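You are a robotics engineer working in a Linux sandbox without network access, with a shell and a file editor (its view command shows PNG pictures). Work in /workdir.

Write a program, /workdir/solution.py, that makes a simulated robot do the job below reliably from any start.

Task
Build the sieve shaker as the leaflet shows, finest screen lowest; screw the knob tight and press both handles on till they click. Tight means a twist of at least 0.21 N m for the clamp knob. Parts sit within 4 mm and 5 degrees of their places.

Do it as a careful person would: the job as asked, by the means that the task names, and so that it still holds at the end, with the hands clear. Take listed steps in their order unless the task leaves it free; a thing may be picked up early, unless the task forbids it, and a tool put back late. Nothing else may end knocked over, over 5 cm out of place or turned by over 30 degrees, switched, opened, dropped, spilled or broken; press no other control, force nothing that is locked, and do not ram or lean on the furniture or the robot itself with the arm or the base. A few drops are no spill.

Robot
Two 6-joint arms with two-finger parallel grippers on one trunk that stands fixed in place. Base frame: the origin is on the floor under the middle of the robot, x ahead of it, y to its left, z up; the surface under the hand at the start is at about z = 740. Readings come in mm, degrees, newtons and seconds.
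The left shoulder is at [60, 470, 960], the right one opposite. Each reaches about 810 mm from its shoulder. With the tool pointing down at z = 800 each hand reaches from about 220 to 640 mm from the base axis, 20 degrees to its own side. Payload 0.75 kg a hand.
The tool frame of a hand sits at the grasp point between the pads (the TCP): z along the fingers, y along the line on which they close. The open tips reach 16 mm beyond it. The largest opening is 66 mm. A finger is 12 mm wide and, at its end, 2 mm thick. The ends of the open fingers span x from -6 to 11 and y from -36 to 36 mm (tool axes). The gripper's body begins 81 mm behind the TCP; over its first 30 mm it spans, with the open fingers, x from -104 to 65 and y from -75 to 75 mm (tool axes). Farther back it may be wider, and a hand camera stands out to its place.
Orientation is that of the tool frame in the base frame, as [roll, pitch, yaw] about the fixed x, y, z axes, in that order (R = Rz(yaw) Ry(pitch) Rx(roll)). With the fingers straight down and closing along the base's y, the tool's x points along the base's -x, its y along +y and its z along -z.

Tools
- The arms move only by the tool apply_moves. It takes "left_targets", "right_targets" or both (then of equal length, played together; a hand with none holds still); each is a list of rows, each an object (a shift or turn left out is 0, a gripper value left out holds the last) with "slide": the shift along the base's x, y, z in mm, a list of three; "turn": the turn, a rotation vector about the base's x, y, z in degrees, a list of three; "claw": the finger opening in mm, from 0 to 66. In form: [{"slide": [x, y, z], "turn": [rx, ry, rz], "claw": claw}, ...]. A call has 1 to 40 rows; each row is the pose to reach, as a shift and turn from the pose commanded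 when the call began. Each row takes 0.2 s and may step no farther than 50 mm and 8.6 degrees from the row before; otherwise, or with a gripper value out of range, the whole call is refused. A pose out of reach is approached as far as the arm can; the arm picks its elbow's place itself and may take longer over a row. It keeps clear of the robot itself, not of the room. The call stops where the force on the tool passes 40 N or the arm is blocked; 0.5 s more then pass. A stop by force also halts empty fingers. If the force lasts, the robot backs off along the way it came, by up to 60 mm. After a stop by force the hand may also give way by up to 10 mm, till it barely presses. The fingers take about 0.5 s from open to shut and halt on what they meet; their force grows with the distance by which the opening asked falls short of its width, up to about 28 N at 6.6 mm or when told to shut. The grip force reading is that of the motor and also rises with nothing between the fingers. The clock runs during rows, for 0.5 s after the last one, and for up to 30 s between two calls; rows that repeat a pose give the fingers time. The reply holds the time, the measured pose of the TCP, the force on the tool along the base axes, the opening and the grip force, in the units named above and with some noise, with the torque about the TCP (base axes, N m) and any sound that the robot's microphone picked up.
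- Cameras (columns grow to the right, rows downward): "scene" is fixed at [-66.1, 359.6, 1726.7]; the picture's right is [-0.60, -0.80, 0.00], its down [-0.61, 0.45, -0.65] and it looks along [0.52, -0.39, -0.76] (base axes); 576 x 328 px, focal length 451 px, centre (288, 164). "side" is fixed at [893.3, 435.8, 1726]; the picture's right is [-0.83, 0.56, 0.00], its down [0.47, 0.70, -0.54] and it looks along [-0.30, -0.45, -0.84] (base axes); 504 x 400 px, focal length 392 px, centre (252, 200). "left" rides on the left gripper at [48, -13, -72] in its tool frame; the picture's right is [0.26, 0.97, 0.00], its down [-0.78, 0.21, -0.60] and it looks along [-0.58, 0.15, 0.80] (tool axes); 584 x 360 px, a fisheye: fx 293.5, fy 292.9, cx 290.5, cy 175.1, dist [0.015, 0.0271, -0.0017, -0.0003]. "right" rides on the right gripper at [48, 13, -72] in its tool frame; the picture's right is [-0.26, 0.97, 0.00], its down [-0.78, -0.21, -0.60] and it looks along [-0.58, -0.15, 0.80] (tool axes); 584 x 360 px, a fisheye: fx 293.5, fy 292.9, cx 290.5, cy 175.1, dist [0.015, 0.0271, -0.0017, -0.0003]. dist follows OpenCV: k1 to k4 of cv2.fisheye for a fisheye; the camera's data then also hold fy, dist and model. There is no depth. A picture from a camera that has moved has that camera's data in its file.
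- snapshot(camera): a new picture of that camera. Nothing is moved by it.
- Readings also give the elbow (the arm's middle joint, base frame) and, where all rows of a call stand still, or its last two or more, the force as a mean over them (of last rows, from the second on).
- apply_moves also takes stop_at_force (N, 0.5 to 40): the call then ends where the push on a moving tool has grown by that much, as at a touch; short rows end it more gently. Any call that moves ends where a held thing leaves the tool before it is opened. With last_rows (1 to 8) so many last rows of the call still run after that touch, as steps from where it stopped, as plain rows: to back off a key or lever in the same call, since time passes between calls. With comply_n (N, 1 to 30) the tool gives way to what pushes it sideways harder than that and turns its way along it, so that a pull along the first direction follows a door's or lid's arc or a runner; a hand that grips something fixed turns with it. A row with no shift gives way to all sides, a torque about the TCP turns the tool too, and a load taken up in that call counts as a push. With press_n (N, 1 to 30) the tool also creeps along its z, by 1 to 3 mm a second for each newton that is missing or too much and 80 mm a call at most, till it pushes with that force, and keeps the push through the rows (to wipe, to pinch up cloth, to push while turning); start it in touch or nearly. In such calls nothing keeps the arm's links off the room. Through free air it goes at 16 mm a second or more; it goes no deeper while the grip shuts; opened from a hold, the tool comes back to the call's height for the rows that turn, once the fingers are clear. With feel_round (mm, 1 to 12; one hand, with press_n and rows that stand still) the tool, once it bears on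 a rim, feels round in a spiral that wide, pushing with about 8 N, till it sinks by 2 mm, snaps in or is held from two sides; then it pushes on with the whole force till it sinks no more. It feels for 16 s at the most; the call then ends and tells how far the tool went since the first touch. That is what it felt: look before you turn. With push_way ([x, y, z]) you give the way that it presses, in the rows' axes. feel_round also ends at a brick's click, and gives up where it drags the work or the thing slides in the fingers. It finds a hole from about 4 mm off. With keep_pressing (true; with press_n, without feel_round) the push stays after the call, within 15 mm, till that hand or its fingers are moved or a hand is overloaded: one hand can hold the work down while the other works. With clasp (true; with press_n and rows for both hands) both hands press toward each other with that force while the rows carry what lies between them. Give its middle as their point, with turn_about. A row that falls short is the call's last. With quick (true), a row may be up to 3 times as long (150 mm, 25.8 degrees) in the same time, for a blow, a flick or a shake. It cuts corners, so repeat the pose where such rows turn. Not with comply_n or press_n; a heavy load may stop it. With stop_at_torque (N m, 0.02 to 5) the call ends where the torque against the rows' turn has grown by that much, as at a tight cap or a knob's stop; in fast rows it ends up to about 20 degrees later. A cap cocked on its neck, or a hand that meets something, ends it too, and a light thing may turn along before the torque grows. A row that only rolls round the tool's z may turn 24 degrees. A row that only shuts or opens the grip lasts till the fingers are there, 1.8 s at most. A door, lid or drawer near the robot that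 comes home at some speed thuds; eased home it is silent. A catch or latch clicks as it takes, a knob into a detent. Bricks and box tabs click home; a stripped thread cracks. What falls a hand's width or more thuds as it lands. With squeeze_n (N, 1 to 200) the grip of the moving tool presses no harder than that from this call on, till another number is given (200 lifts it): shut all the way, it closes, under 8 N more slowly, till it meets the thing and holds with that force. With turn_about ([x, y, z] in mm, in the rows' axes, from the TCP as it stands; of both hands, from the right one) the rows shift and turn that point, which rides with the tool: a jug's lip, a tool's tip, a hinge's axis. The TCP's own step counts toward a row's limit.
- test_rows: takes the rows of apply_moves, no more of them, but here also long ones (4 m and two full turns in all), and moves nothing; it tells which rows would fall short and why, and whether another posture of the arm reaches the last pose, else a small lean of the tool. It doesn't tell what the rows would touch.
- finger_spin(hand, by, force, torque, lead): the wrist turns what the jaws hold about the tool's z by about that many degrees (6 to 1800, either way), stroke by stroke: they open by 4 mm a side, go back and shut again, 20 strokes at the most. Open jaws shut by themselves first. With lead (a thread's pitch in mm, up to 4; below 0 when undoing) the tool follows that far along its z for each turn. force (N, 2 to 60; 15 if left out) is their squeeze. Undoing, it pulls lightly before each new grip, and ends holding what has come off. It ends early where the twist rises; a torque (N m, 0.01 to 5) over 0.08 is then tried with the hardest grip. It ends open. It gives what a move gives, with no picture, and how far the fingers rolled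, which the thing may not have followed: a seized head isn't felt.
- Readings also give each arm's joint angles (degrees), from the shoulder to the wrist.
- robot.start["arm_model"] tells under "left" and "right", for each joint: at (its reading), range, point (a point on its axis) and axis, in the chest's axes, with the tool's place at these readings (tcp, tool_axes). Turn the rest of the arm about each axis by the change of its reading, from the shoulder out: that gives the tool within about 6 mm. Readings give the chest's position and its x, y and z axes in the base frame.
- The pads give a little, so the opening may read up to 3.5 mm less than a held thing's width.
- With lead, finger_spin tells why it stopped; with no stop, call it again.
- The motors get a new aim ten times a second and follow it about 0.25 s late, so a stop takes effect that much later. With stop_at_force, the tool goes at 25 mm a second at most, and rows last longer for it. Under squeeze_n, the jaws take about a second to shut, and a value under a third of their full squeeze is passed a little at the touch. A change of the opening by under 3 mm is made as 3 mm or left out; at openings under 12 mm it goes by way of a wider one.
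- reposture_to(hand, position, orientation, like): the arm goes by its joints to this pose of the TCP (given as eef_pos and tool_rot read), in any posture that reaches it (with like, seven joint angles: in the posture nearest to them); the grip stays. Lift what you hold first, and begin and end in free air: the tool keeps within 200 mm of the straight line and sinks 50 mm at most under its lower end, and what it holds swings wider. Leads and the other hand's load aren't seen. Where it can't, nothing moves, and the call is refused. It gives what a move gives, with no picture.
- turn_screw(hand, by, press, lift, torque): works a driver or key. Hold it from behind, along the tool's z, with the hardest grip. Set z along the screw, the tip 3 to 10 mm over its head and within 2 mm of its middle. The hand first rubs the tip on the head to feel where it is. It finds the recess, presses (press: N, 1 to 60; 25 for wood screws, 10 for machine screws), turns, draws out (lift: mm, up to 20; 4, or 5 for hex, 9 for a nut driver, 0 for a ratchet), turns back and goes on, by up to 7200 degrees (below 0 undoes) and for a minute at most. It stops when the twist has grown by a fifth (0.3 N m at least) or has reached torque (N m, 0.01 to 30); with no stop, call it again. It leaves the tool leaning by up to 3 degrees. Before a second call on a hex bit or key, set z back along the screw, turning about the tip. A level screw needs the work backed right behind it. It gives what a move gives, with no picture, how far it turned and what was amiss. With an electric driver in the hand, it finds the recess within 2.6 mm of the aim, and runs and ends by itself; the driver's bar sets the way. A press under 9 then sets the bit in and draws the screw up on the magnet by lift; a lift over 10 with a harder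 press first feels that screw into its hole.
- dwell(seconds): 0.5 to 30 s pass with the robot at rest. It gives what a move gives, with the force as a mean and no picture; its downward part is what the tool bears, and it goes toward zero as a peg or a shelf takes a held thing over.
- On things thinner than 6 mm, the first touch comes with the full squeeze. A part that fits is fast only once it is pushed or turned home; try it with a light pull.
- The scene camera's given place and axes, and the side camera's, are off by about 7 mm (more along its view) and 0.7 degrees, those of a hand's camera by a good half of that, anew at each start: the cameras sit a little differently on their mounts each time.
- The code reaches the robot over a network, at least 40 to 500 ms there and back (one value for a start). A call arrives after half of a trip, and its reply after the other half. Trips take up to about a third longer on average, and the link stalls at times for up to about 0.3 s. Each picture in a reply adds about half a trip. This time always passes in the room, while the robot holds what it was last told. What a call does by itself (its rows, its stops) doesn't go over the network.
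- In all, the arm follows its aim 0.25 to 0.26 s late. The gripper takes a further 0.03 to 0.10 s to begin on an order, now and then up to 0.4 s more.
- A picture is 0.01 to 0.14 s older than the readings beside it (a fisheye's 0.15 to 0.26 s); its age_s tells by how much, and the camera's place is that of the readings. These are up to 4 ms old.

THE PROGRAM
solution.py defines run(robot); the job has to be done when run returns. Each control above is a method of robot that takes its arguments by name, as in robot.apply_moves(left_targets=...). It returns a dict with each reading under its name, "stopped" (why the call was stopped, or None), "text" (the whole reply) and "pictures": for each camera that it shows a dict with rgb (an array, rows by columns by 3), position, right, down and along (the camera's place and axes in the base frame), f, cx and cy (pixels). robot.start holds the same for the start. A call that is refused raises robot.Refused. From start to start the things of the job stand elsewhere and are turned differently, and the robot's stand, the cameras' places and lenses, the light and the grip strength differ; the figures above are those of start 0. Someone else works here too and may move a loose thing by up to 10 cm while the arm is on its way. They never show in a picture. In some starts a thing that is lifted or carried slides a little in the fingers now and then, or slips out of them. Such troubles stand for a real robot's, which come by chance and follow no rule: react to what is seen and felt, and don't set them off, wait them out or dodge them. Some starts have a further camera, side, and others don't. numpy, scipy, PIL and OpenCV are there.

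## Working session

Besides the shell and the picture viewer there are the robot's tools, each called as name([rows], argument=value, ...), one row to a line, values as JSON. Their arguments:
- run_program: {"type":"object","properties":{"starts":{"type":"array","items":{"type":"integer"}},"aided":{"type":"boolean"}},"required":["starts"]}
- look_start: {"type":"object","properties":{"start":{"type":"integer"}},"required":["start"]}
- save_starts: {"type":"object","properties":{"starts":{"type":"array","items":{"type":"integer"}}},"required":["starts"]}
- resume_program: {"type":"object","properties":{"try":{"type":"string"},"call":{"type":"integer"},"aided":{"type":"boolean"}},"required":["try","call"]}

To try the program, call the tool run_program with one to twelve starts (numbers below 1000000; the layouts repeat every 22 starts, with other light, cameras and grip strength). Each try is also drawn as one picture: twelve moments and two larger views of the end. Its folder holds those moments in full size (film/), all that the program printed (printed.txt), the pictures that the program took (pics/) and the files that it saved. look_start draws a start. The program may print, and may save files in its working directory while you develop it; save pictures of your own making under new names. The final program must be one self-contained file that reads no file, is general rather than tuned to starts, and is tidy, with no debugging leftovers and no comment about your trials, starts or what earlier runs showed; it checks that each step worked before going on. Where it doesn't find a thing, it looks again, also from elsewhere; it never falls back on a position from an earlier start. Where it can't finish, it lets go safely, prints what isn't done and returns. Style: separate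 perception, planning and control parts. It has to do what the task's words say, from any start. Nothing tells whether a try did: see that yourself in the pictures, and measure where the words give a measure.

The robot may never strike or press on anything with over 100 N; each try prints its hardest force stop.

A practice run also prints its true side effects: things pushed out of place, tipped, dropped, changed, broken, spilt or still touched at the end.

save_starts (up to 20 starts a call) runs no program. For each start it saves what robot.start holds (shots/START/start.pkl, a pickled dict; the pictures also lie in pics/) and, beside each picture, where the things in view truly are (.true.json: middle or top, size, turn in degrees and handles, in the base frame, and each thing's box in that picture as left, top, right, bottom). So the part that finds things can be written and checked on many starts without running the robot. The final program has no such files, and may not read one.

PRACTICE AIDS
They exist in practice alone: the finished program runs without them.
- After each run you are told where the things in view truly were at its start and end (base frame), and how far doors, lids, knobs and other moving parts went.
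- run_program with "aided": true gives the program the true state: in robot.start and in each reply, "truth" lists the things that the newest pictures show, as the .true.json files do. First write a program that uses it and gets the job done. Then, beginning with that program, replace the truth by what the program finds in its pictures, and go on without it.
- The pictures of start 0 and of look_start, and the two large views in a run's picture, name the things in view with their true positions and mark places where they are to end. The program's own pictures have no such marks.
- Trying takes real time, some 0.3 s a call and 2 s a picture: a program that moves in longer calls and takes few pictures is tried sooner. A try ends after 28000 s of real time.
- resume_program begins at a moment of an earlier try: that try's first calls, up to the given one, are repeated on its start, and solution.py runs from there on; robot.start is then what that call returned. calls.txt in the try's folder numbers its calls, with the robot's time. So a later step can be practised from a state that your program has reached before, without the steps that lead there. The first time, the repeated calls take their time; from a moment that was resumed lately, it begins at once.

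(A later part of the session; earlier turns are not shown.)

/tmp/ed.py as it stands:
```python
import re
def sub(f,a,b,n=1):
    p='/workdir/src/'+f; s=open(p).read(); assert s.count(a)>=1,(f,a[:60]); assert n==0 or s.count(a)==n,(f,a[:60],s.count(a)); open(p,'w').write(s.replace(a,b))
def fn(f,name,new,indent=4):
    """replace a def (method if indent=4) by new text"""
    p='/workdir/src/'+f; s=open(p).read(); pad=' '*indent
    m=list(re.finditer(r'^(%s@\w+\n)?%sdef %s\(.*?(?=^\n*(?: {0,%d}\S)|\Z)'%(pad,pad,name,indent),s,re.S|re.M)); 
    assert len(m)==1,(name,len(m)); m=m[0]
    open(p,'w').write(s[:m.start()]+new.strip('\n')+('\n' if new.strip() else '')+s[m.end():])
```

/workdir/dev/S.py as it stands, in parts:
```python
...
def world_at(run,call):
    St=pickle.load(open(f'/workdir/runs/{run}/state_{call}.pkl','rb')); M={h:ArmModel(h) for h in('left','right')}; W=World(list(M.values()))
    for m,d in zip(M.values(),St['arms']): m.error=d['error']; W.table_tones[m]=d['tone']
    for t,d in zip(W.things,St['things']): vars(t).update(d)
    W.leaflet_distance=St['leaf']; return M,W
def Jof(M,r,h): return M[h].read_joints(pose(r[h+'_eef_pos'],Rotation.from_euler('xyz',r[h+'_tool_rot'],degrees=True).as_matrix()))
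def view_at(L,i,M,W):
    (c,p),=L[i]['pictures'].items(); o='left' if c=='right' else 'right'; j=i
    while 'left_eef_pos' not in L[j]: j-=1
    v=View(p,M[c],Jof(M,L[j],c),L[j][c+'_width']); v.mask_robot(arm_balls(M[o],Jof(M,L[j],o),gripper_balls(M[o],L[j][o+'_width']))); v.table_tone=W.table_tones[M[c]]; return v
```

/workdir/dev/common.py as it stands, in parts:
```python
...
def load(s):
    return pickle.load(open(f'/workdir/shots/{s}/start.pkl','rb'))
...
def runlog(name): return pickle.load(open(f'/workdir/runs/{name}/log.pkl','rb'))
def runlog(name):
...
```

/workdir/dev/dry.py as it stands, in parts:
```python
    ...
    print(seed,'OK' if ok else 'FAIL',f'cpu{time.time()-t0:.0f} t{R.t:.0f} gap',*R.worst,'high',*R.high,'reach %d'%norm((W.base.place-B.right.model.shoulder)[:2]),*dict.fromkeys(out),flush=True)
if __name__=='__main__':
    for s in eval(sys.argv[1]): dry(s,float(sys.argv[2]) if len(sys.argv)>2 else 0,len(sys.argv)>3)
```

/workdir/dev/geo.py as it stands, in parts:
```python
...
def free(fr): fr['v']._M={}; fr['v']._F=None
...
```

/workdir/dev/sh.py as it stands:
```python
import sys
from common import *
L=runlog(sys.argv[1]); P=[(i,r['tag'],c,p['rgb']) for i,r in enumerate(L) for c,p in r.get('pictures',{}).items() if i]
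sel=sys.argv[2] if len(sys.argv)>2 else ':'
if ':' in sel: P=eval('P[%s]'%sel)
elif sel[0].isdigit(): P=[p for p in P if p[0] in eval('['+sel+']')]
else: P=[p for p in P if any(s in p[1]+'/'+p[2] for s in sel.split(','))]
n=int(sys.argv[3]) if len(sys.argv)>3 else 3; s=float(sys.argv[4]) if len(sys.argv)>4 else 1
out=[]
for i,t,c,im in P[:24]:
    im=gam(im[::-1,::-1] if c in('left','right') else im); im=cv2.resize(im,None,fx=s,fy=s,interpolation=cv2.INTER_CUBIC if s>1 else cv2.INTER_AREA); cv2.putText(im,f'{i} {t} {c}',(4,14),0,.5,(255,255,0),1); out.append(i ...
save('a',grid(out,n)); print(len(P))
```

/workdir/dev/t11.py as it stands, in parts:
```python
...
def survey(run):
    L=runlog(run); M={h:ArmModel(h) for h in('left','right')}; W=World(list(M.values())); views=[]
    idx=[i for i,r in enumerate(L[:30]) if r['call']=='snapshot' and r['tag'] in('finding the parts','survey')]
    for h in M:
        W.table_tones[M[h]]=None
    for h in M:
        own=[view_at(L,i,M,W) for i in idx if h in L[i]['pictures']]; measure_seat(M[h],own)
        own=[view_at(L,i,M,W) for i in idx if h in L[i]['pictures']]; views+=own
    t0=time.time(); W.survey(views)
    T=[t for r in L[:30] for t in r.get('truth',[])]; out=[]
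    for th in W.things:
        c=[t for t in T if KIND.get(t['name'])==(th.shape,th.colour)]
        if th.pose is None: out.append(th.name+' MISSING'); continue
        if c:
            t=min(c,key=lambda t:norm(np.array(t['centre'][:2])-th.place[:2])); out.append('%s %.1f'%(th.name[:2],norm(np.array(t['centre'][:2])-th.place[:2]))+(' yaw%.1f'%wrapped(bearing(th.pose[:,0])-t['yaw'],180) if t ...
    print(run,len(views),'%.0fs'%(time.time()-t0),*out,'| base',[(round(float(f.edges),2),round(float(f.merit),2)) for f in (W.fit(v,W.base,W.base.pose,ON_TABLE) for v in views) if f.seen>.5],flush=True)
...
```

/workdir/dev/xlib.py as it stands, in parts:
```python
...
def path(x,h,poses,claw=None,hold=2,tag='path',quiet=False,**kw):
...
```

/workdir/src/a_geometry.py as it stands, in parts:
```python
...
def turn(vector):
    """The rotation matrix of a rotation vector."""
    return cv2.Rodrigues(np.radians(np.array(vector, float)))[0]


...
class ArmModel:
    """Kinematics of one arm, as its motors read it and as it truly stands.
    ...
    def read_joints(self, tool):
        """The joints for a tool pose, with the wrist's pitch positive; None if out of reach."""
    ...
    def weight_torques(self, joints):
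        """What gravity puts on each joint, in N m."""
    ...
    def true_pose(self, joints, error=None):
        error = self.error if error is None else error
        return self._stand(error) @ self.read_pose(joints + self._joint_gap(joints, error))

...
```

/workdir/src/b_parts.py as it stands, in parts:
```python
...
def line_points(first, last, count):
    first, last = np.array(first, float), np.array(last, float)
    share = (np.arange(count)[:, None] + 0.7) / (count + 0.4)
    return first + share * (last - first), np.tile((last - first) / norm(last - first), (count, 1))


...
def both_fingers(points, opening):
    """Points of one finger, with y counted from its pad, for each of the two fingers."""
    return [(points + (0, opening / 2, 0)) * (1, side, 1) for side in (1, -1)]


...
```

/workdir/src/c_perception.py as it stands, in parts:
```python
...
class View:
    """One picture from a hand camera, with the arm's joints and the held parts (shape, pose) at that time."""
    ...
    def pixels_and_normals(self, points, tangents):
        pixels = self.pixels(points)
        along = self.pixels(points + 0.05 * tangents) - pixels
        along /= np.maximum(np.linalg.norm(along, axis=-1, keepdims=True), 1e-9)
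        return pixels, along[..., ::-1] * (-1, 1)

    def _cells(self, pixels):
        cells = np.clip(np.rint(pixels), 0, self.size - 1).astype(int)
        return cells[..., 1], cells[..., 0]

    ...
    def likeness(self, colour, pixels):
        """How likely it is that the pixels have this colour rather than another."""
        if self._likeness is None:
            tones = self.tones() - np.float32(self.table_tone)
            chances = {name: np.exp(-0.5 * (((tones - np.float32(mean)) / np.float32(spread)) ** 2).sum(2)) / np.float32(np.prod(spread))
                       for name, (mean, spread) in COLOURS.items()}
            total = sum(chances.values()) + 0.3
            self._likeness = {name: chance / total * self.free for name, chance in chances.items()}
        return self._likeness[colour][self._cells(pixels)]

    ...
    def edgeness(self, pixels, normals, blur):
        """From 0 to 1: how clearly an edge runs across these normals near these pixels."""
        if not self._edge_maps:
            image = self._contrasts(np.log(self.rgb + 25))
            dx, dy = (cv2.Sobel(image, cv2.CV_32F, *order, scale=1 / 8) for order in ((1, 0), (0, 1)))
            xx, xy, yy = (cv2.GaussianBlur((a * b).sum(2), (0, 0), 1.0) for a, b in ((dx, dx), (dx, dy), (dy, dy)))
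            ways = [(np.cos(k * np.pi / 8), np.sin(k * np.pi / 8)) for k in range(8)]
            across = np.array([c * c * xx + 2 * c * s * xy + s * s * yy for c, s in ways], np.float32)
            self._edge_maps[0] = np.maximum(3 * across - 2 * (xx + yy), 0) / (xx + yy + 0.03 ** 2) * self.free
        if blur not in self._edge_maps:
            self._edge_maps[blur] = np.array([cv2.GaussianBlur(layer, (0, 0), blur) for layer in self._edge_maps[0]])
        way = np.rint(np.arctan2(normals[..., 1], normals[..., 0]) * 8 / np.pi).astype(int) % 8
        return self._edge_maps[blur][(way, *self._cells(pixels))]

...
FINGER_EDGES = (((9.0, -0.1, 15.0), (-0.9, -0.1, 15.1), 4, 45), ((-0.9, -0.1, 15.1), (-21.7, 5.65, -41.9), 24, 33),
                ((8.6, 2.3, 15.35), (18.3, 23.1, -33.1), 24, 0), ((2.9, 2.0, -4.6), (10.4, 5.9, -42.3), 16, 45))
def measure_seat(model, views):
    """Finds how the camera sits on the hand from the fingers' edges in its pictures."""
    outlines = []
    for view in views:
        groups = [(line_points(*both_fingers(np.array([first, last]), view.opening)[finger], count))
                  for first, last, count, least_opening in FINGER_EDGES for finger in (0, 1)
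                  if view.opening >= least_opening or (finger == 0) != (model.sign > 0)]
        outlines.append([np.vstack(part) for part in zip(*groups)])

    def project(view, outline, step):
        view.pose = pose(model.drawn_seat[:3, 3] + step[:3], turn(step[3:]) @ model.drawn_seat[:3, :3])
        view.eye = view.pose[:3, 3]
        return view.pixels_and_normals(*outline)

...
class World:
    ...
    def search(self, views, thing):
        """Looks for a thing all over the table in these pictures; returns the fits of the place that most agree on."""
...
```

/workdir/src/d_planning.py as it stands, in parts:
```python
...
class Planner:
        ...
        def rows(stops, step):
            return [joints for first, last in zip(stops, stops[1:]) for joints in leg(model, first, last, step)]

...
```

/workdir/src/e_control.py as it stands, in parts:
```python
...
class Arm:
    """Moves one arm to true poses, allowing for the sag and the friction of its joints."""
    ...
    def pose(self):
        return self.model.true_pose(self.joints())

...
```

View /workdir/v/a.png

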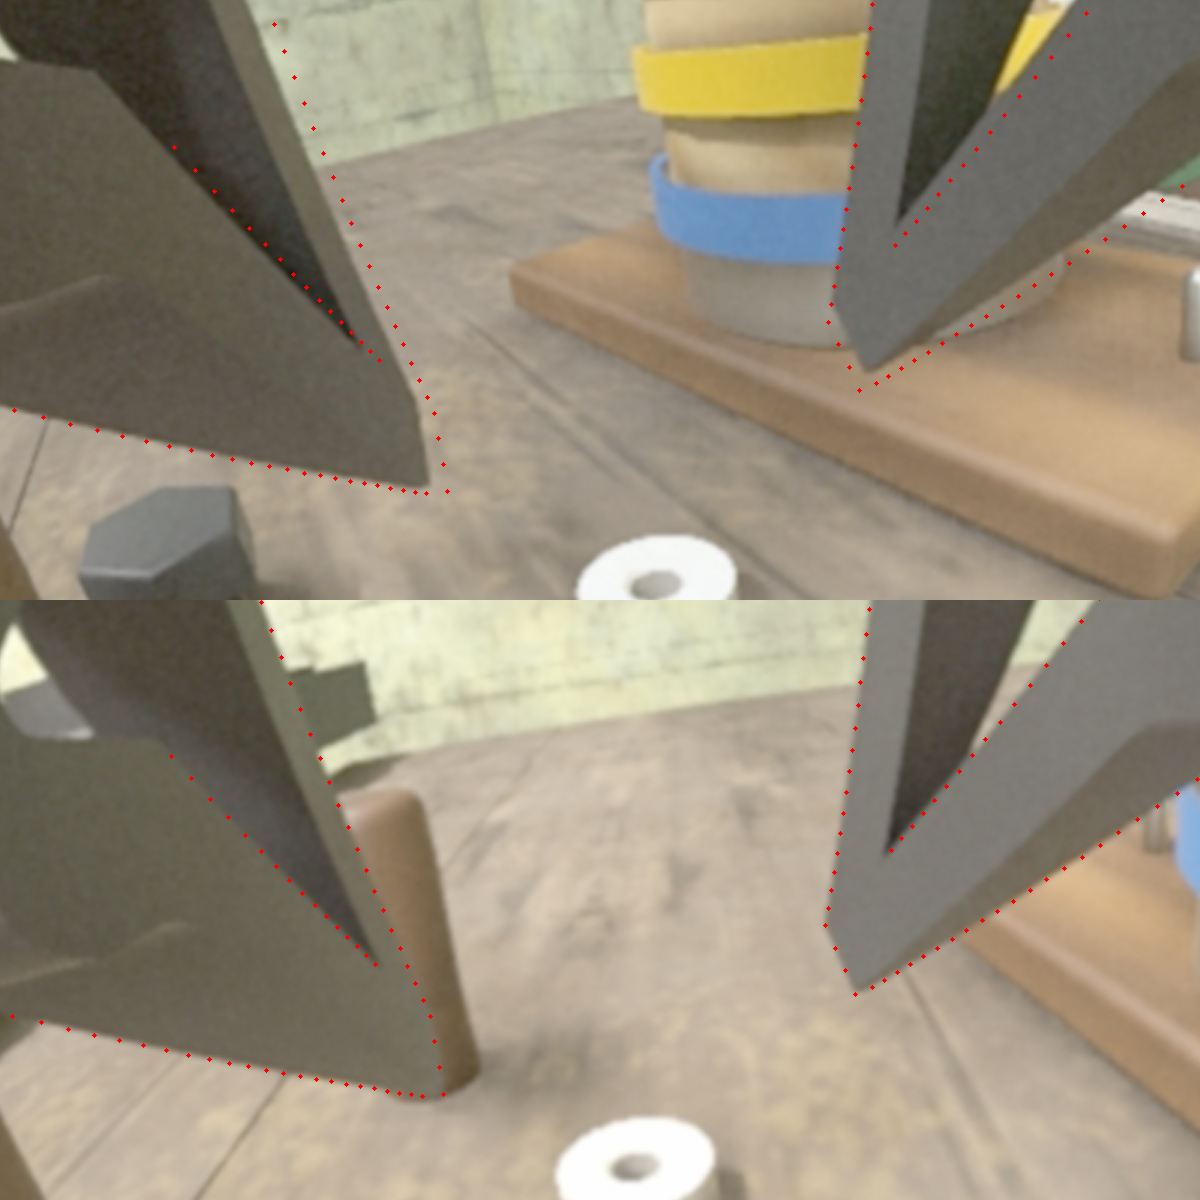

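```bash
cd /workdir/dev; cat > t14.py <<'E'
from S import *
def score(m,views,step):
    out=[]
    for v in views:
        g=[line_points(*both_fingers(np.array([a,b]),v.opening)[f],c) for a,b,c,lo in FINGER_EDGES for f in (0,1) if v.opening>=lo or (f==0)!=(m.sign>0)]
        p,t=[np.vstack(x) for x in zip(*g)]; v.pose=pose(m.drawn_seat[:3,3]+step[:3],turn(step[3:])@m.drawn_seat[:3,:3]); v.eye=v.pose[:3,3]
        out.append(v.edgeness(*v.pixels_and_normals(p,t),0).mean())
    return np.array(out)
def own_views(L,h):
    m=ArmModel(h); M={h:m}; idx=[i for i,r in enumerate(L[:30]) if r['call']=='snapshot' and h in r['pictures']]
    vs=[]
    for i in idx:
        j=i
        while 'left_eef_pos' not in L[j]: j-=1
        vs.append(View(L[i]['pictures'][h],m,Jof(M,L[j],h),L[j][h+'_width']))
    return m,vs
if __name__=='__main__':
  for run in sys.argv[1:]:
    L=runlog(run); M,W=world_at(run,28)
    for h in('left','right'):
        m,vs=own_views(L,h); used=M[h].error[m.SEAT]; s0=score(m,vs,used); measure_seat(m,vs); print(run,h,'used',used,'%.2f'%s0.mean(),'| now',m.error[m.SEAT],'%.2f'%score(m,vs,m.error[m.SEAT]).mean())
E
python t14.py 021_start8 021_start1 021_start3 021_start5 021_start7 021_start10 020_start0 020_start2
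```

```text
021_start8 left used [-0.99 -0.81 -2.26 -0.06 -0.03 -0.04] 0.79 | now [-0.99 -0.81 -2.25 -0.06 -0.03 -0.04] 0.79
021_start8 right used [-1.4   0.61 -1.82 -0.07  0.01  0.01] 0.36 | now [-2.63 -0.17  3.52 -0.2   0.07  0.6 ] 0.79
021_start1 left used [-3.33 -0.29 -0.07 -0.13  0.08  0.01] 0.84 | now [-3.33 -0.29 -0.08 -0.13  0.09  0.01] 0.84
021_start1 right used [-3.22  0.92 -2.05 -0.16 -0.03 -0.01] 0.77 | now [-3.22  0.92 -2.05 -0.16 -0.03 -0.01] 0.77
021_start3 left used [-2.14  2.48 -0.96 -0.09  0.05 -0.05] 0.21 | now [-0.12  1.72  1.35 -0.07  0.29  0.12] 0.81
021_start3 right used [-0.71 -0.88 -1.46 -0.35 -0.2   0.09] 0.78 | now [-0.71 -0.88 -1.46 -0.35 -0.2   0.1 ] 0.78
021_start5 left used [-0.56  2.54 -1.88 -0.02  0.05 -0.29] 0.52 | now [ 2.66  0.28 -7.26 -0.3  -0.15  0.11] 0.79
021_start5 right used [-0.86  4.3  -5.88  0.01 -0.05 -0.06] 0.21 | now [ 3.08  3.35 -5.05 -0.2  -0.05 -0.05] 0.80
021_start7 left used [-0.72  2.84 -2.63 -0.06 -0.07 -0.06] 0.24 | now [ 3.75  0.44  0.22 -0.13 -0.26 -0.05] 0.77
021_start7 right used [-1.47  0.27 -2.46  0.03  0.06 -0.04] 0.78 | now [-1.47  0.27 -2.46  0.03  0.06 -0.04] 0.78
021_start10 left used [-1.58  0.52 -0.07 -0.03 -0.04 -0.09] 0.56 | now [-2.23  1.34  2.42 -0.26 -0.1   0.11] 0.74
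021_start10 right used [-6.95 -3.59  6.11  0.03 -0.31  0.14] 0.79 | now [-7.07 -3.49  6.33  0.06 -0.28  0.17] 0.79
020_start0 left used [-2.23  1.97 -2.07 -0.13  0.11 -0.09] 0.82 | now [-2.23  1.97 -2.07 -0.13  0.11 -0.09] 0.82
020_start0 right used [-1.3   4.29  0.65  0.14  0.09 -0.35] 0.59 | now [-2.95  4.69  5.01 -0.08  0.19 -0.12] 0.79
020_start2 left used [-0.29  3.64 -2.68 -0.06 -0.02 -0.08] 0.28 | now [ 1.61  3.09  0.34  0.03  0.03 -0.01] 0.80
020_start2 right used [ 4.4   1.   -2.    0.07  0.   -0.02] 0.37 | now [ 3.96  0.92 -6.3   0.08 -0.12 -0.2 ] 0.81
```

```bash
cd /workdir; cat > /tmp/e2.py <<'E'
import sys; sys.path.insert(0,'/tmp')
from ed import *
f='c_perception.py'
sub(f,'''    outlines = []
    for view in views:
''','''    outlines = []
    for view in views:
        view.free[:] = 1
''')
sub(f,'''self._likeness = {name: chance / total * self.free for name, chance in chances.items()}
        return self._likeness[colour][self._cells(pixels)]''','''self._likeness = {name: np.uint8(255 * chance / total + 0.5) * self.free for name, chance in chances.items()}
        return self._likeness[colour][self._cells(pixels)] / 255''')
sub(f,'''np.maximum(3 * across - 2 * (xx + yy), 0) / (xx + yy + 0.03 ** 2) * self.free''','''np.uint8(255 * np.clip((3 * across - 2 * (xx + yy)) / (xx + yy + 0.03 ** 2), 0, 1)) * self.free''')
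sub(f,'''[(way, *self._cells(pixels))]''','''[(way, *self._cells(pixels))] / 255''')
E
python /tmp/e2.py; cd dev; python t11.py 020_start0 021_start8 | cut -c1-250; awk '/== state washer/{f=1} f' ../runs/021_start3/notes.txt | cut -c1-150 | head -75
```

```text
020_start0 12 34s fi 9.4 me 4.9 co 6.8 co 8.1 ba 7.3 yaw-0.1 ho 5.7 ho 5.1 ho 7.7 pa 5.4 wa 6.6 kn 7.2 ha 5.9 ha 7.6 | base [(0.63, 0.99), (0.63, 0.91), (0.64, 0.9), (0.72, 1.02), (0.68, 1.06), (0.69, 1.06), (0.62, 0.84)]
021_start8 12 34s fi 3.6 me 1.2 co 3.8 co 3.4 ba 3.3 yaw0.4 ho 2.8 ho 4.2 ho 3.4 pa 2.3 wa 2.5 kn 3.3 ha 2.7 ha 3.0 | base [(0.63, 0.98), (0.67, 0.94), (0.51, 0.72), (0.67, 0.86), (0.56, 0.86), (0.62, 0.99), (0.57, 0.75)]
peak MB 475
250 == state washer t=544
252 approach handle right (45, 0) d=(0.05 1.49 -0.61)
258 load d=(0.36 -0.71 -0.43 0.37 -0.41 -0.03) e=(0.75 0.69) w=25.70
266 peg shift=(-0.64 1.16 -1.36) base=(0.64 0.55)
270 towed miss=(-2.48 23.5 -0.07) left=(-1.58 12.3 -0.34) f=(-5.8 8.8 4.0)
275 sight shift=(0.93 3.2 1.45 0.18 0.11 -0.56) base=(0.66 0.98 0.24)
277 approach knob right (0, 0) d=(-1.14 0.58 -1.21)
283 load d=(-0.06 0.75 -0.40 -0.92 0.29 -0.02) e=(0.63 0.62) w=31.30
283 own shift=(-1.12 -0.21 -1.60 0.03 0.25 0.11) base=(0.70 0.57)
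289 knob entry miss=(-1.16 0.43 3.9) on_tip=0.32 z=-2.41 f=(0.50 0.90 -1.40)
293 regrip d=(-0.43 0.07 -0.83 0.00 0.07 -0.03) e=0.74 z=930.13
308 regrip d=(0.20 -0.28 1.22 0.02 0.13 -0.52) e=0.77 z=928.43
324 regrip d=(-0.32 -1.50 3.7 0.01 -0.03 0.01) e=0.71 z=926.01
339 regrip d=(0.82 2.93 1.91 -0.05 0.15 0.29) e=0.50 z=921.13
354 regrip d=(0.80 3.2 1.08 -0.08 0.12 -0.73) e=0.45 z=917.49
370 regrip d=(5.9 1.05 0.09 -0.03 0.12 -0.53) e=0.43 z=914.22
402 TROUBLE the knob cannot be found
404 sight shift=(10.0 -8.1 1.82 -0.00 0.18 3.4) base=(0.68 0.91 0.30)
406 approach knob right (0, 0) d=(5.1 3.1 9.5)
408 approach knob right (0, 0) d=(-0.62 0.28 -0.24)
414 load d=(-0.07 -0.32 0.57 -0.12 0.73 0.03) e=(0.70 0.59) w=31.60
414 own shift=(-0.82 -1.47 2.70 -0.10 -0.15 0.34) base=(0.62 0.42)
420 knob entry miss=(0.93 -0.58 5.1) on_tip=-12.98 z=-14.31 f=(-0.30 0.00 -0.50)
424 load d=(-0.29 -0.30 0.50 -0.32 1.05 0.01) e=(0.66 0.59) w=31.60
424 own shift=(-0.98 -0.69 10.3 0.25 0.06 -2.18) base=(0.53 0.44)
430 knob entry miss=(-1.65 3.5 2.53) on_tip=-19.66 z=-23.67 f=(0.20 -0.70 2.90)
434 regrip d=(-0.69 0.47 -0.59 0.05 -0.11 -0.19) e=0.76 z=923.81
443 tight tw=0.28 q=17.10 lag=1.90 z=952.98
444 tight tw=0.35 q=24.51 lag=2.49 z=952.97
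445 tight tw=0.44 q=31.76 lag=3.24 z=952.96
448 == state knob t=898
450 sight shift=(-0.43 -3.0 -12.9 -0.11 0.16 53.8) base=(0.67 0.98 0.24)
450 == state a look at the pegs t=901
452 MOVED handle was=(434.5 -314.8 740.0) now=(409.2 -377.5 740.0)
454 approach handle right (45, 0) d=(0.13 -0.34 -0.58)
459 load d=(0.16 -0.59 1.83 0.15 -0.26 -0.03) e=(0.63 0.72) w=25.70
459 own shift=(-0.66 0.71 -0.78 0.08 0.08 0.18) base=(0.68 0.36)
462 thread miss=(-0.37 0.42 -0.72)
463 seat miss=(1.17 0.73 4.8) tilt=1.12
467 check handle off=(0.18 0.69 1.00) tilt=0.03 e=(0.58 1.00)
467 == state handle 1 t=940
471 press f=(-0.80 -0.30 14.2) m=(0.42 1.30 0.31)
472 # heard: snap
472 press f=(2.90 1.10 20.3) m=(0.02 1.48 -0.88)
474 == state pressing handle 1 home t=955
476 approach handle right (45, 0) d=(-1.62 -0.26 -0.61)
482 load d=(-0.26 -0.70 -0.77 0.02 0.21 -0.00) e=(0.55 0.69) w=25.90
482 own shift=(-0.68 0.38 -1.80 -0.13 0.41 0.26) base=(0.74 0.32)
485 thread miss=(-0.01 -1.18 1.76)
486 seat miss=(0.13 -1.07 6.1) tilt=0.46
490 check handle off=(0.75 -1.08 1.51) tilt=0.08 e=(0.57 0.97)
490 == state handle 2 t=997
494 press f=(0.00 -1.30 15.2) m=(-0.36 -0.17 0.56)
495 # heard: snap
495 press f=(1.90 0.20 20.5) m=(-0.96 -0.56 -0.53)
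497 == state pressing handle 2 home t=1012
499 sight shift=(-1.35 -2.88 3.3 0.04 0.11 -1.02) base=(0.73 0.97 0.09)
499 last knob off=(-0.29 0.28 -0.60) e=(0.60 0.82)
499 last handle off=(0.03 -0.33 0.06) e=(0.69 0.83)
499 last handle off=(-0.10 -0.17 -0.82) e=(0.66 0.48)
499 == state last look t=1017
```

```bash
cd /workdir/dev; cat > t15.py <<'E'
from S import *
import os
run=sys.argv[1]; a,b=map(int,sys.argv[2:4]); name=sys.argv[4]; h=sys.argv[5] if len(sys.argv)>5 else 'right'
np.set_printoptions(precision=1,floatmode='fixed',sign=' ')
L=runlog(run); M,W=world_at(run,28)
for i in range(a,b):
    r=L[i]; t=[(t['centre'],t['foot_top_z'][0],t['tilt'],t['yaw']) for t in r.get('truth',[]) if name in t['name']]
    if h+'_eef_pos' not in r: print(i,r['call'],list(r['pictures']),t); continue
    J=Jof(M,r,h); P=M[h].true_pose(J); T=r['args'].get(h+'_targets',[])
    print(i,len(T),T[-1].get('claw','') if T else '',P[:3,3],'q6 %.0f'%J[5],'w',r[h+'_width'],r[h+'_force'],'tw',r[h+'_wrist_torque'][2],t)
E
python t15.py 021_start3 287 342 knob | cut -c1-170; python sh.py 021_start3 293,308,324,339,354,370 3 .9
```

```text
287 25  [ 562.7 -327.1  963.0] q6 -143 w 31.3 [-7.7, -2.0, 1.8] tw 0.01 [([563.0, -329.0, 947.0], 932.0, 1, 66.0)]
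288 1  [ 562.5 -327.2  963.0] q6 -143 w 31.3 [11.9, 3.7, 7.6] tw -0.04 [([563.0, -329.0, 947.0], 932.0, 1, 66.0)]
289 13  [ 562.4 -325.3  962.4] q6 152 w 31.3 [0.5, 0.9, -1.4] tw 0.04 [([563.0, -329.0, 946.0], 931.0, 0, 132.0)]
290 1  [ 562.5 -325.3  962.4] q6 152 w 31.3 [8.7, 2.7, 2.7] tw 0.01 [([563.0, -329.0, 946.0], 931.0, 0, 132.0)]
291 2 53.0 [ 562.5 -325.3  962.4] q6 152 w 53.5 [0.9, -0.1, 0.2] tw 0.01 [([563.0, -329.0, 946.0], 931.0, 0, 132.0)]
292 13  [ 562.7 -325.4  962.1] q6 -145 w 53.5 [4.8, 1.8, 0.5] tw -0.03 [([563.0, -329.0, 946.0], 931.0, 0, 132.0)]
293 snapshot ['right'] [([563.0, -329.0, 946.0], 931.0, 0, 132.0)]
294 3  [ 560.9 -328.3  959.1] q6 -148 w 53.5 [-3.9, -1.5, -2.6] tw 0.03 [([563.0, -329.0, 946.0], 931.0, 0, 132.0)]
295 2 0.0 [ 561.1 -325.0  959.3] q6 -148 w 31.6 [9.1, 2.5, 1.3] tw 0.06 [([562.0, -328.0, 946.0], 931.0, 0, 132.0)]
296 2  [ 561.0 -325.0  959.2] q6 -116 w 31.6 [4.6, 2.1, 0.3] tw 0.03 [([562.0, -328.0, 946.0], 931.0, 0, 100.0)]
297 2  [ 560.9 -325.0  959.2] q6 -84 w 31.6 [-3.4, -1.0, -0.4] tw 0.03 [([562.0, -328.0, 946.0], 931.0, 0, 68.0)]
298 2  [ 561.1 -325.0  959.0] q6 -52 w 31.6 [10.2, 2.6, 3.2] tw 0.05 [([562.0, -328.0, 945.0], 931.0, 0, 36.0)]
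299 2  [ 560.8 -324.9  959.0] q6 -20 w 31.6 [-0.7, -0.3, 0.1] tw 0.03 [([562.0, -328.0, 945.0], 931.0, 0, 4.0)]
300 2  [ 560.9 -324.9  958.9] q6 12 w 31.6 [-4.1, -1.0, -0.1] tw 0.0 [([562.0, -328.0, 945.0], 931.0, 0, -28.0)]
301 2  [ 559.9 -324.9  958.7] q6 44 w 31.6 [-10.5, -2.3, -1.8] tw 0.03 [([562.0, -328.0, 945.0], 931.0, 0, -60.0)]
302 2  [ 559.9 -324.8  958.4] q6 76 w 31.6 [3.3, 1.3, 0.8] tw 0.02 [([561.0, -328.0, 945.0], 931.0, 0, -92.0)]
303 2  [ 559.8 -324.8  958.4] q6 108 w 31.6 [-12.1, -4.0, -1.2] tw 0.1 [([561.0, -328.0, 945.0], 930.0, 0, -124.0)]
304 2  [ 559.8 -324.8  958.2] q6 140 w 31.6 [-1.2, -0.6, 0.8] tw 0.05 [([561.0, -328.0, 945.0], 930.0, 0, -156.0)]
305 1  [ 559.9 -324.8  958.2] q6 140 w 31.6 [2.5, 1.3, -0.3] tw -0.02 [([561.0, -328.0, 945.0], 930.0, 0, -156.0)]
306 2 53.0 [ 559.9 -324.9  958.2] q6 140 w 53.5 [2.2, 0.7, 0.5] tw -0.02 [([561.0, -328.0, 945.0], 930.0, 0, -156.0)]
307 13  [ 559.0 -325.5  955.7] q6 -158 w 53.5 [5.7, 2.4, 0.5] tw 0.0 [([561.0, -328.0, 945.0], 930.0, 0, -156.0)]
308 snapshot ['right'] [([561.0, -328.0, 945.0], 930.0, 0, -156.0)]
309 3  [ 558.8 -325.3  952.2] q6 -160 w 53.5 [0.8, 1.0, -4.1] tw 0.02 [([561.0, -328.0, 945.0], 930.0, 0, -156.0)]
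310 2 0.0 [ 558.1 -324.7  952.5] q6 -160 w 31.6 [-2.8, -0.4, -1.2] tw -0.03 [([561.0, -328.0, 945.0], 930.0, 0, -156.0)]
311 2  [ 557.9 -324.1  952.4] q6 -128 w 31.6 [7.4, 1.7, 0.7] tw 0.06 [([561.0, -328.0, 945.0], 930.0, 0, 173.0)]
312 2  [ 557.9 -323.5  952.5] q6 -96 w 31.6 [4.2, 2.0, 0.0] tw 0.05 [([560.0, -328.0, 945.0], 930.0, 0, 141.0)]
313 2  [ 558.5 -323.3  952.5] q6 -65 w 31.6 [5.4, 1.6, -0.7] tw 0.05 [([559.0, -328.0, 945.0], 930.0, 0, 109.0)]
314 2  [ 557.7 -324.1  952.6] q6 -32 w 31.6 [-6.1, -2.4, -3.2] tw 0.04 [([558.0, -329.0, 945.0], 930.0, 0, 77.0)]
315 2  [ 557.9 -324.6  952.6] q6 0 w 31.6 [-6.7, -2.7, -4.1] tw 0.04 [([558.0, -328.0, 945.0], 930.0, 0, 44.0)]
316 2  [ 557.4 -325.3  953.2] q6 32 w 31.6 [-12.8, -4.2, -6.7] tw 0.01 [([557.0, -328.0, 945.0], 931.0, 0, 13.0)]
317 2  [ 558.3 -326.3  953.2] q6 64 w 31.6 [-6.0, -1.6, -2.2] tw 0.06 [([558.0, -328.0, 945.0], 931.0, 1, -20.0)]
318 2  [ 558.5 -327.2  953.5] q6 96 w 31.6 [-0.5, -0.3, 0.2] tw 0.05 [([560.0, -329.0, 945.0], 931.0, 1, -51.0)]
319 2  [ 558.3 -327.4  953.4] q6 127 w 31.6 [-4.2, -1.9, 0.6] tw 0.05 [([560.0, -329.0, 945.0], 930.0, 1, -83.0)]
320 2  [ 558.7 -327.4  953.3] q6 160 w 31.6 [-7.6, -2.8, -1.5] tw 0.04 [([562.0, -330.0, 945.0], 930.0, 1, -115.0)]
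321 1  [ 558.8 -329.8  951.6] q6 160 w 31.6 [6.3, 0.8, 3.3] tw -0.01 [([561.0, -332.0, 944.0], 929.0, 0, -116.0)]
322 2 53.0 [ 558.7 -329.3  951.7] q6 159 w 52.7 [3.9, 1.3, -1.3] tw -0.01 [([561.0, -332.0, 944.0], 929.0, 0, -116.0)]
323 13  [ 559.0 -328.2  952.1] q6 -138 w 52.7 [-0.1, -0.2, -1.5] tw 0.03 [([561.0, -332.0, 944.0], 929.0, 0, -116.0)]
324 snapshot ['right'] [([561.0, -332.0, 944.0], 929.0, 0, -116.0)]
325 3  [ 559.8 -327.8  950.9] q6 -141 w 52.7 [12.2, 4.5, 0.9] tw 0.0 [([561.0, -332.0, 944.0], 929.0, 0, -116.0)]
326 2 0.0 [ 559.3 -329.3  950.9] q6 -141 w 31.6 [8.1, 1.7, 0.3] tw 0.0 [([561.0, -333.0, 944.0], 929.0, 0, -116.0)]
327 2  [ 559.3 -328.9  950.7] q6 -109 w 31.6 [3.8, 0.8, 0.4] tw 0.04 [([561.0, -333.0, 944.0], 929.0, 0, -147.0)]
328 2  [ 559.5 -328.8  950.7] q6 -77 w 31.6 [2.8, 0.5, 0.6] tw 0.02 [([561.0, -333.0, 944.0], 929.0, 0, -179.0)]
329 2  [ 558.6 -329.0  950.7] q6 -45 w 31.6 [-3.6, -1.0, -1.6] tw 0.0 [([560.0, -333.0, 944.0], 929.0, 0, 149.0)]
330 2  [ 558.3 -329.6  950.4] q6 -13 w 31.6 [1.3, 0.1, -0.3] tw 0.04 [([559.0, -333.0, 943.0], 929.0, 0, 117.0)]
331 2  [ 557.8 -329.4  950.7] q6 19 w 31.6 [-13.0, -4.0, -5.1] tw 0.05 [([559.0, -333.0, 944.0], 929.0, 0, 85.0)]
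332 2  [ 557.8 -329.6  950.7] q6 51 w 31.6 [-7.1, -2.2, -3.6] tw 0.0 [([559.0, -333.0, 944.0], 929.0, 0, 53.0)]
333 2  [ 558.2 -330.6  950.6] q6 83 w 31.6 [-0.4, -1.1, -0.1] tw 0.09 [([559.0, -333.0, 943.0], 929.0, 0, 21.0)]
334 2  [ 557.9 -331.0  950.1] q6 115 w 31.6 [9.8, 2.8, 3.1] tw 0.04 [([559.0, -334.0, 943.0], 928.0, 0, -11.0)]
335 2  [ 557.5 -330.8  950.2] q6 147 w 31.6 [8.1, 2.0, 0.8] tw 0.06 [([559.0, -334.0, 943.0], 928.0, 0, -43.0)]
336 1  [ 557.4 -330.8  950.2] q6 147 w 31.6 [-0.1, 0.8, -0.1] tw 0.05 [([559.0, -334.0, 943.0], 928.0, 0, -43.0)]
337 2 53.0 [ 557.4 -330.8  950.2] q6 147 w 52.7 [4.4, 1.9, 0.0] tw -0.01 [([559.0, -334.0, 943.0], 928.0, 0, -43.0)]
338 13  [ 557.9 -331.2  949.9] q6 -151 w 52.7 [-1.4, 0.6, -1.0] tw 0.04 [([559.0, -334.0, 943.0], 928.0, 0, -43.0)]
339 snapshot ['right'] [([559.0, -334.0, 943.0], 928.0, 0, -43.0)]
340 3  [ 554.9 -330.8  947.5] q6 -153 w 52.7 [11.1, 3.3, 1.5] tw -0.01 [([559.0, -334.0, 943.0], 928.0, 0, -43.0)]
341 2 0.0 [ 554.4 -329.1  947.6] q6 -154 w 30.0 [11.0, 4.0, 4.1] tw -0.03 [([559.0, -333.0, 943.0], 928.0, 0, -43.0)]
6
```

View /workdir/v/a.png

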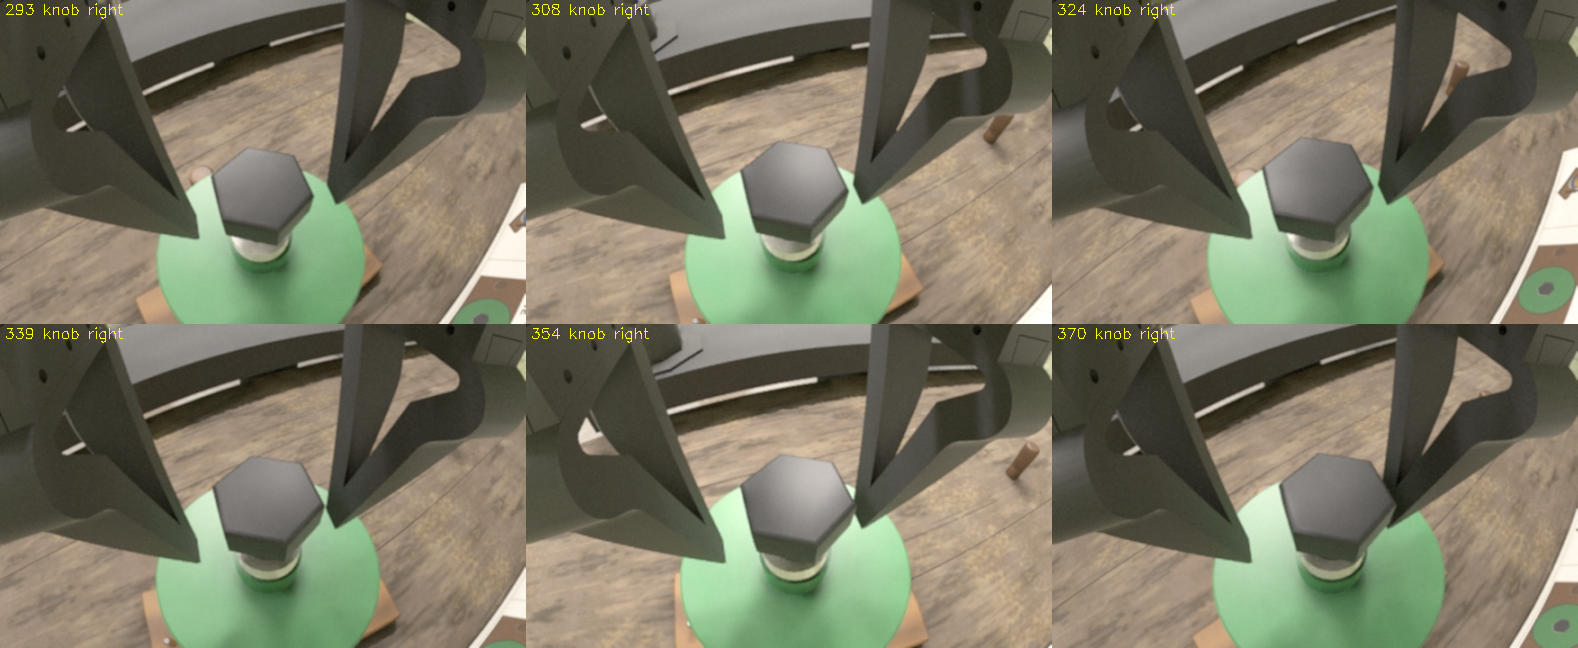

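```bash
cd /workdir/dev; cat > t16.py <<'E'
from S import *
import re
np.set_printoptions(precision=1,floatmode='fixed',sign=' ')
for run in sys.argv[1:]:
    L=runlog(run); M,W=world_at(run,28); out=[]
    for l in open(f'../runs/{run}/notes.txt'):
        w=l.split()
        if w[1:2]==['regrip']:
            i=int(w[0]); z=float(re.search(r' z=(\S+)',l)[1])
            if 'right_eef_pos' in L[i+1]: out.append('%.1f/%+.1f'%(z-900,M['right'].true_pose(Jof(M,L[i+1],'right'))[2,3]-(z+30.2)))
        if w[1:3]==['knob','entry']: out.append(re.search(r'on_tip.* f',l)[0])
    print(run,*out)
# aim bookkeeping against readings
run='021_start3'; L=runlog(run); M,W=world_at(run,28); m=M['right']; St=pickle.load(open(f'/workdir/runs/{run}/state_250.pkl','rb')); aim=St['arms'][1]['aim']
for i in range(251,342):
    r=L[i]; rows=r['args'].get('right_targets')
    if r['call']=='reposture_to': print(i,'reposture')
    if not rows: continue
    aim=pose(aim[:3,3]+rows[-1]['slide'],turn(rows[-1]['turn'])@aim[:3,:3]); q=Jof(M,r,'right'); qa=m.read_joints(aim)
    if i in(276,278,282,284,289,290,292,294,304,305,306,307,309,321,323,325,338,340): print(i,'aim-q+sag',np.array2string(qa-q+Arm.SAG*m.weight_torques(q),precision=2),'q',q,r['right_joint angles'][2])
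E
python t16.py 021_start1 021_start3 021_start5 021_start7 021_start10
```

```text
021_start1 on_tip=0.40 z=-3.08 f 30.9/+1.2 30.2/+1.8 29.1/+2.2 28.0/+0.4 26.6/+1.7 25.7/+0.5 24.6/+0.1
021_start3 on_tip=0.32 z=-2.41 f 30.1/-1.2 28.4/-6.4 26.0/-5.3 21.1/-3.8 17.5/-2.9 14.2/+158.4 on_tip=-12.98 z=-14.31 f on_tip=-19.66 z=-23.67 f 23.8/-0.4
021_start5 on_tip=-0.83 z=-3.37 f 32.0/-2.4 30.1/-2.0 29.1/-2.7 27.8/-2.5 26.7/-3.4 25.4/-1.8 24.9/-1.8
021_start7 on_tip=-0.80 z=-3.15 f 30.8/-1.6 29.3/-1.0 28.2/-4.2 26.6/-2.3 26.4/-4.3 24.7/-1.9 24.3/-3.8
021_start10 on_tip=0.17 z=-3.19 f 31.8/+0.7 30.8/+1.8 30.2/-0.9 28.7/+0.8 28.6/+1.2 26.1/+1.7 25.8/+1.6
276 aim-q+sag [ 0.12  0.55 -0.17  0.01 -0.25  0.32] q [38.9 38.3 78.0 -2.0 63.3 15.9] 0.0
278 aim-q+sag [ 0.04  0.37 -0.57  0.05  0.43  0.05] q [39.1 43.6 79.8 -2.0 56.1 15.7] 0.0
282 aim-q+sag [ 0.00  0.37 -0.13 -0.00 -0.11 -0.03] q [  16.3   35.1   51.8   -1.9   92.6 -142.1] 0.0
284 aim-q+sag [-0.24 -0.85  0.56  0.04 -0.10 -0.30] q [  15.5   35.0   55.3   -1.0   89.7 -142.9] 0.0
289 aim-q+sag [-0.31  0.42 -0.21  0.32  0.45  0.48] q [ 16.2  35.0  56.5  -1.1  87.8 152.0] 0.0
290 aim-q+sag [ 0.02  0.06 -0.10 -0.05  0.13  0.02] q [ 16.2  35.0  56.6  -1.1  87.7 151.9] 0.0
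292 aim-q+sag [ 0.04  0.06 -0.16 -0.11  0.24 -0.49] q [  16.2   35.0   56.6   -1.1   87.5 -145.1] 0.0
294 aim-q+sag [ 0.27  0.17 -0.54 -0.08  0.12  0.30] q [  16.2   35.0   57.2   -1.9   87.7 -148.0] 0.0
304 aim-q+sag [-0.17  0.11 -0.60  0.08  0.17  0.58] q [ 16.7  35.0  57.3  -1.9  87.6 139.7] 0.0
305 aim-q+sag [ 0.00 -0.03  0.05 -0.00 -0.02 -0.10] q [ 16.7  35.1  57.2  -1.9  87.7 139.8] 0.0
306 aim-q+sag [ 0.01 -0.02  0.04 -0.00 -0.02 -0.09] q [ 16.7  35.1  57.2  -1.9  87.6 139.8] 0.0
307 aim-q+sag [ 0.02 -0.11 -0.30  0.04  0.05 -0.43] q [  16.7   35.1   57.6   -2.0   87.6 -157.8] 0.0
309 aim-q+sag [ 0.05 -0.25 -0.79 -0.06  0.51 -0.09] q [  16.6   35.0   58.4   -1.9   86.7 -159.7] 0.0
321 aim-q+sag [ 0.27 -0.08 -0.18 -0.02  0.04 -0.04] q [ 16.2  35.1  58.4  -1.9  87.0 159.5] 0.0
323 aim-q+sag [ 0.08 -0.01 -0.21 -0.02  0.25 -0.33] q [  16.3   35.0   58.5   -2.0   86.8 -137.9] 0.0
325 aim-q+sag [-0.06 -0.42 -0.28 -0.03  0.44 -0.12] q [  16.3   34.9   58.9   -1.9   86.1 -140.5] 0.0
338 aim-q+sag [ 0.01  0.06 -0.16  0.07  0.25 -0.33] q [  16.1   34.6   59.6   -2.0   86.1 -150.8] 0.0
340 aim-q+sag [ 0.14 -0.30 -0.21  0.05  0.27  0.16] q [  16.2   33.6   61.9   -2.0   84.4 -153.4] 0.0
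```

```bash
cd /workdir/dev; cat > t17.py <<'E'
from S import *
np.set_printoptions(precision=2,floatmode='fixed',sign=' ')
run='021_start3'; L=runlog(run); M,W=world_at(run,28); m=M['right']; St=pickle.load(open(f'/workdir/runs/{run}/state_250.pkl','rb')); aim=St['arms'][1]['aim']
for i in range(251,342):
    r=L[i]; rows=r['args'].get('right_targets')
    if not rows: continue
    q=Jof(M,r,'right'); sag=Arm.SAG*m.weight_torques(q)
    if i in(305,307,309,310,323,325,340):
        for row in rows[-3:]: print('   ',m.read_joints(pose(aim[:3,3]+row['slide'],turn(row['turn'])@aim[:3,:3]))+sag)
        print(i,q,r['right_joint angles'],r['t'],sag)
    aim=pose(aim[:3,3]+rows[-1]['slide'],turn(rows[-1]['turn'])@aim[:3,:3])
E
python t17.py; cat fric.py | head -40
```

```text
    [ 16.67  35.04  57.28  -1.92  87.63 139.73]
305 [ 16.66  35.07  57.23  -1.92  87.65 139.83] [16.6, 35.1, 0.0, 57.2, -1.9, 87.7, 139.7] 659.6 [ 0.00  1.17  0.49  0.06 -0.02  0.00]
    [  16.67   35.04   57.27   -2.00   87.62 -112.43]
    [  16.67   35.04   57.27   -2.00   87.62 -135.35]
    [  16.67   35.04   57.27   -2.00   87.62 -158.28]
307 [  16.65   35.15   57.57   -2.04   87.57 -157.85] [16.6, 35.0, 0.0, 57.7, -2.0, 87.4, -157.9] 664.4 [ 0.00  1.16  0.49 -0.01 -0.02  0.00]
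    [  16.66   34.06   58.00   -1.76   87.02 -159.96]
    [  16.66   34.06   58.00   -1.76   87.02 -159.96]
    [  16.66   34.79   57.63   -1.93   87.20 -159.76]
309 [  16.61   35.04   58.42   -1.86   86.69 -159.67] [16.6, 35.0, 0.0, 58.5, -1.9, 86.6, -159.7] 666.5 [ 0.00  1.16  0.49 -0.01 -0.02  0.00]
    [  16.66   34.79   57.63   -1.93   87.20 -159.76]
    [  16.66   34.79   57.63   -1.93   87.20 -159.76]
310 [  16.68   34.99   58.45   -1.83   86.81 -159.61] [16.7, 35.0, 0.0, 58.4, -1.9, 86.8, -159.7] 667.9 [ 0.00  1.16  0.49 -0.01 -0.02  0.00]
    [ 16.42  35.02  58.25  -2.02  87.07 -92.45]
    [  16.42   35.02   58.25   -2.02   87.07 -115.35]
    [  16.42   35.02   58.25   -2.02   87.07 -138.26]
323 [  16.34   35.03   58.46   -2.00   86.83 -137.93] [16.3, 35.0, 0.0, 58.5, -2.1, 86.8, -137.9] 685.6 [ 0.00  1.17  0.49 -0.04 -0.02  0.00]
    [  16.18   33.74   59.03   -1.77   86.32 -140.86]
    [  16.18   33.74   59.03   -1.77   86.32 -140.86]
    [  16.26   34.47   58.66   -1.94   86.50 -140.66]
325 [  16.32   34.89   58.94   -1.91   86.06 -140.53] [16.3, 34.8, 0.0, 59.0, -2.0, 86.0, -140.5] 687.5 [ 0.00  1.16  0.49 -0.04 -0.02  0.00]
    [  16.40   32.55   62.03   -1.76   84.52 -153.46]
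    [  16.40   32.55   62.03   -1.76   84.52 -153.46]
    [  16.32   33.27   61.65   -1.93   84.70 -153.26]
340 [  16.18   33.57   61.86   -1.98   84.43 -153.42] [16.1, 33.6, 0.0, 61.9, -1.9, 84.4, -153.5] 708.9 [ 0.00  1.15  0.49 -0.02 -0.02  0.00]
from kin import *
for s in range(3):
  L=runlog('005_start%d'%s)
  for h in('right','left'):
    A=[]
    for i,r in enumerate(L[:-1]):
        if 'rows' in r and r['rows'][0]==h and L[i+1].get('pictures') and len(r['rows'][1])>6:
            P=r['rows'][1]; qc=ikp(h,*P[-1]); qp=ikp(h,*P[-7]); q=ikp(h,np.array(r[h+'_eef_pos']),rpy(r[h+'_tool_rot'])); qj=np.delete(r[h+'_joint angles'],2)
            A.append((qj-qc,(qc-qp)/3,torque(h,qc)))
    e,v,t=map(np.array,zip(*A)); out=[]
    for j in range(6):
        m=abs(v[:,j])>.3; M=np.c_[np.ones(len(e)),np.sign(v[:,j]),v[:,j],t[:,j]][m]; x=np.linalg.lstsq(M,e[m,j],rcond=None)[0]; out.append('%s %.2f'%(x,np.std(e[m,j]-M@x)))
    print(s,h,len(e)); print('   '+' | '.join(out[:3])); print('   '+' | '.join(out[3:]))
```

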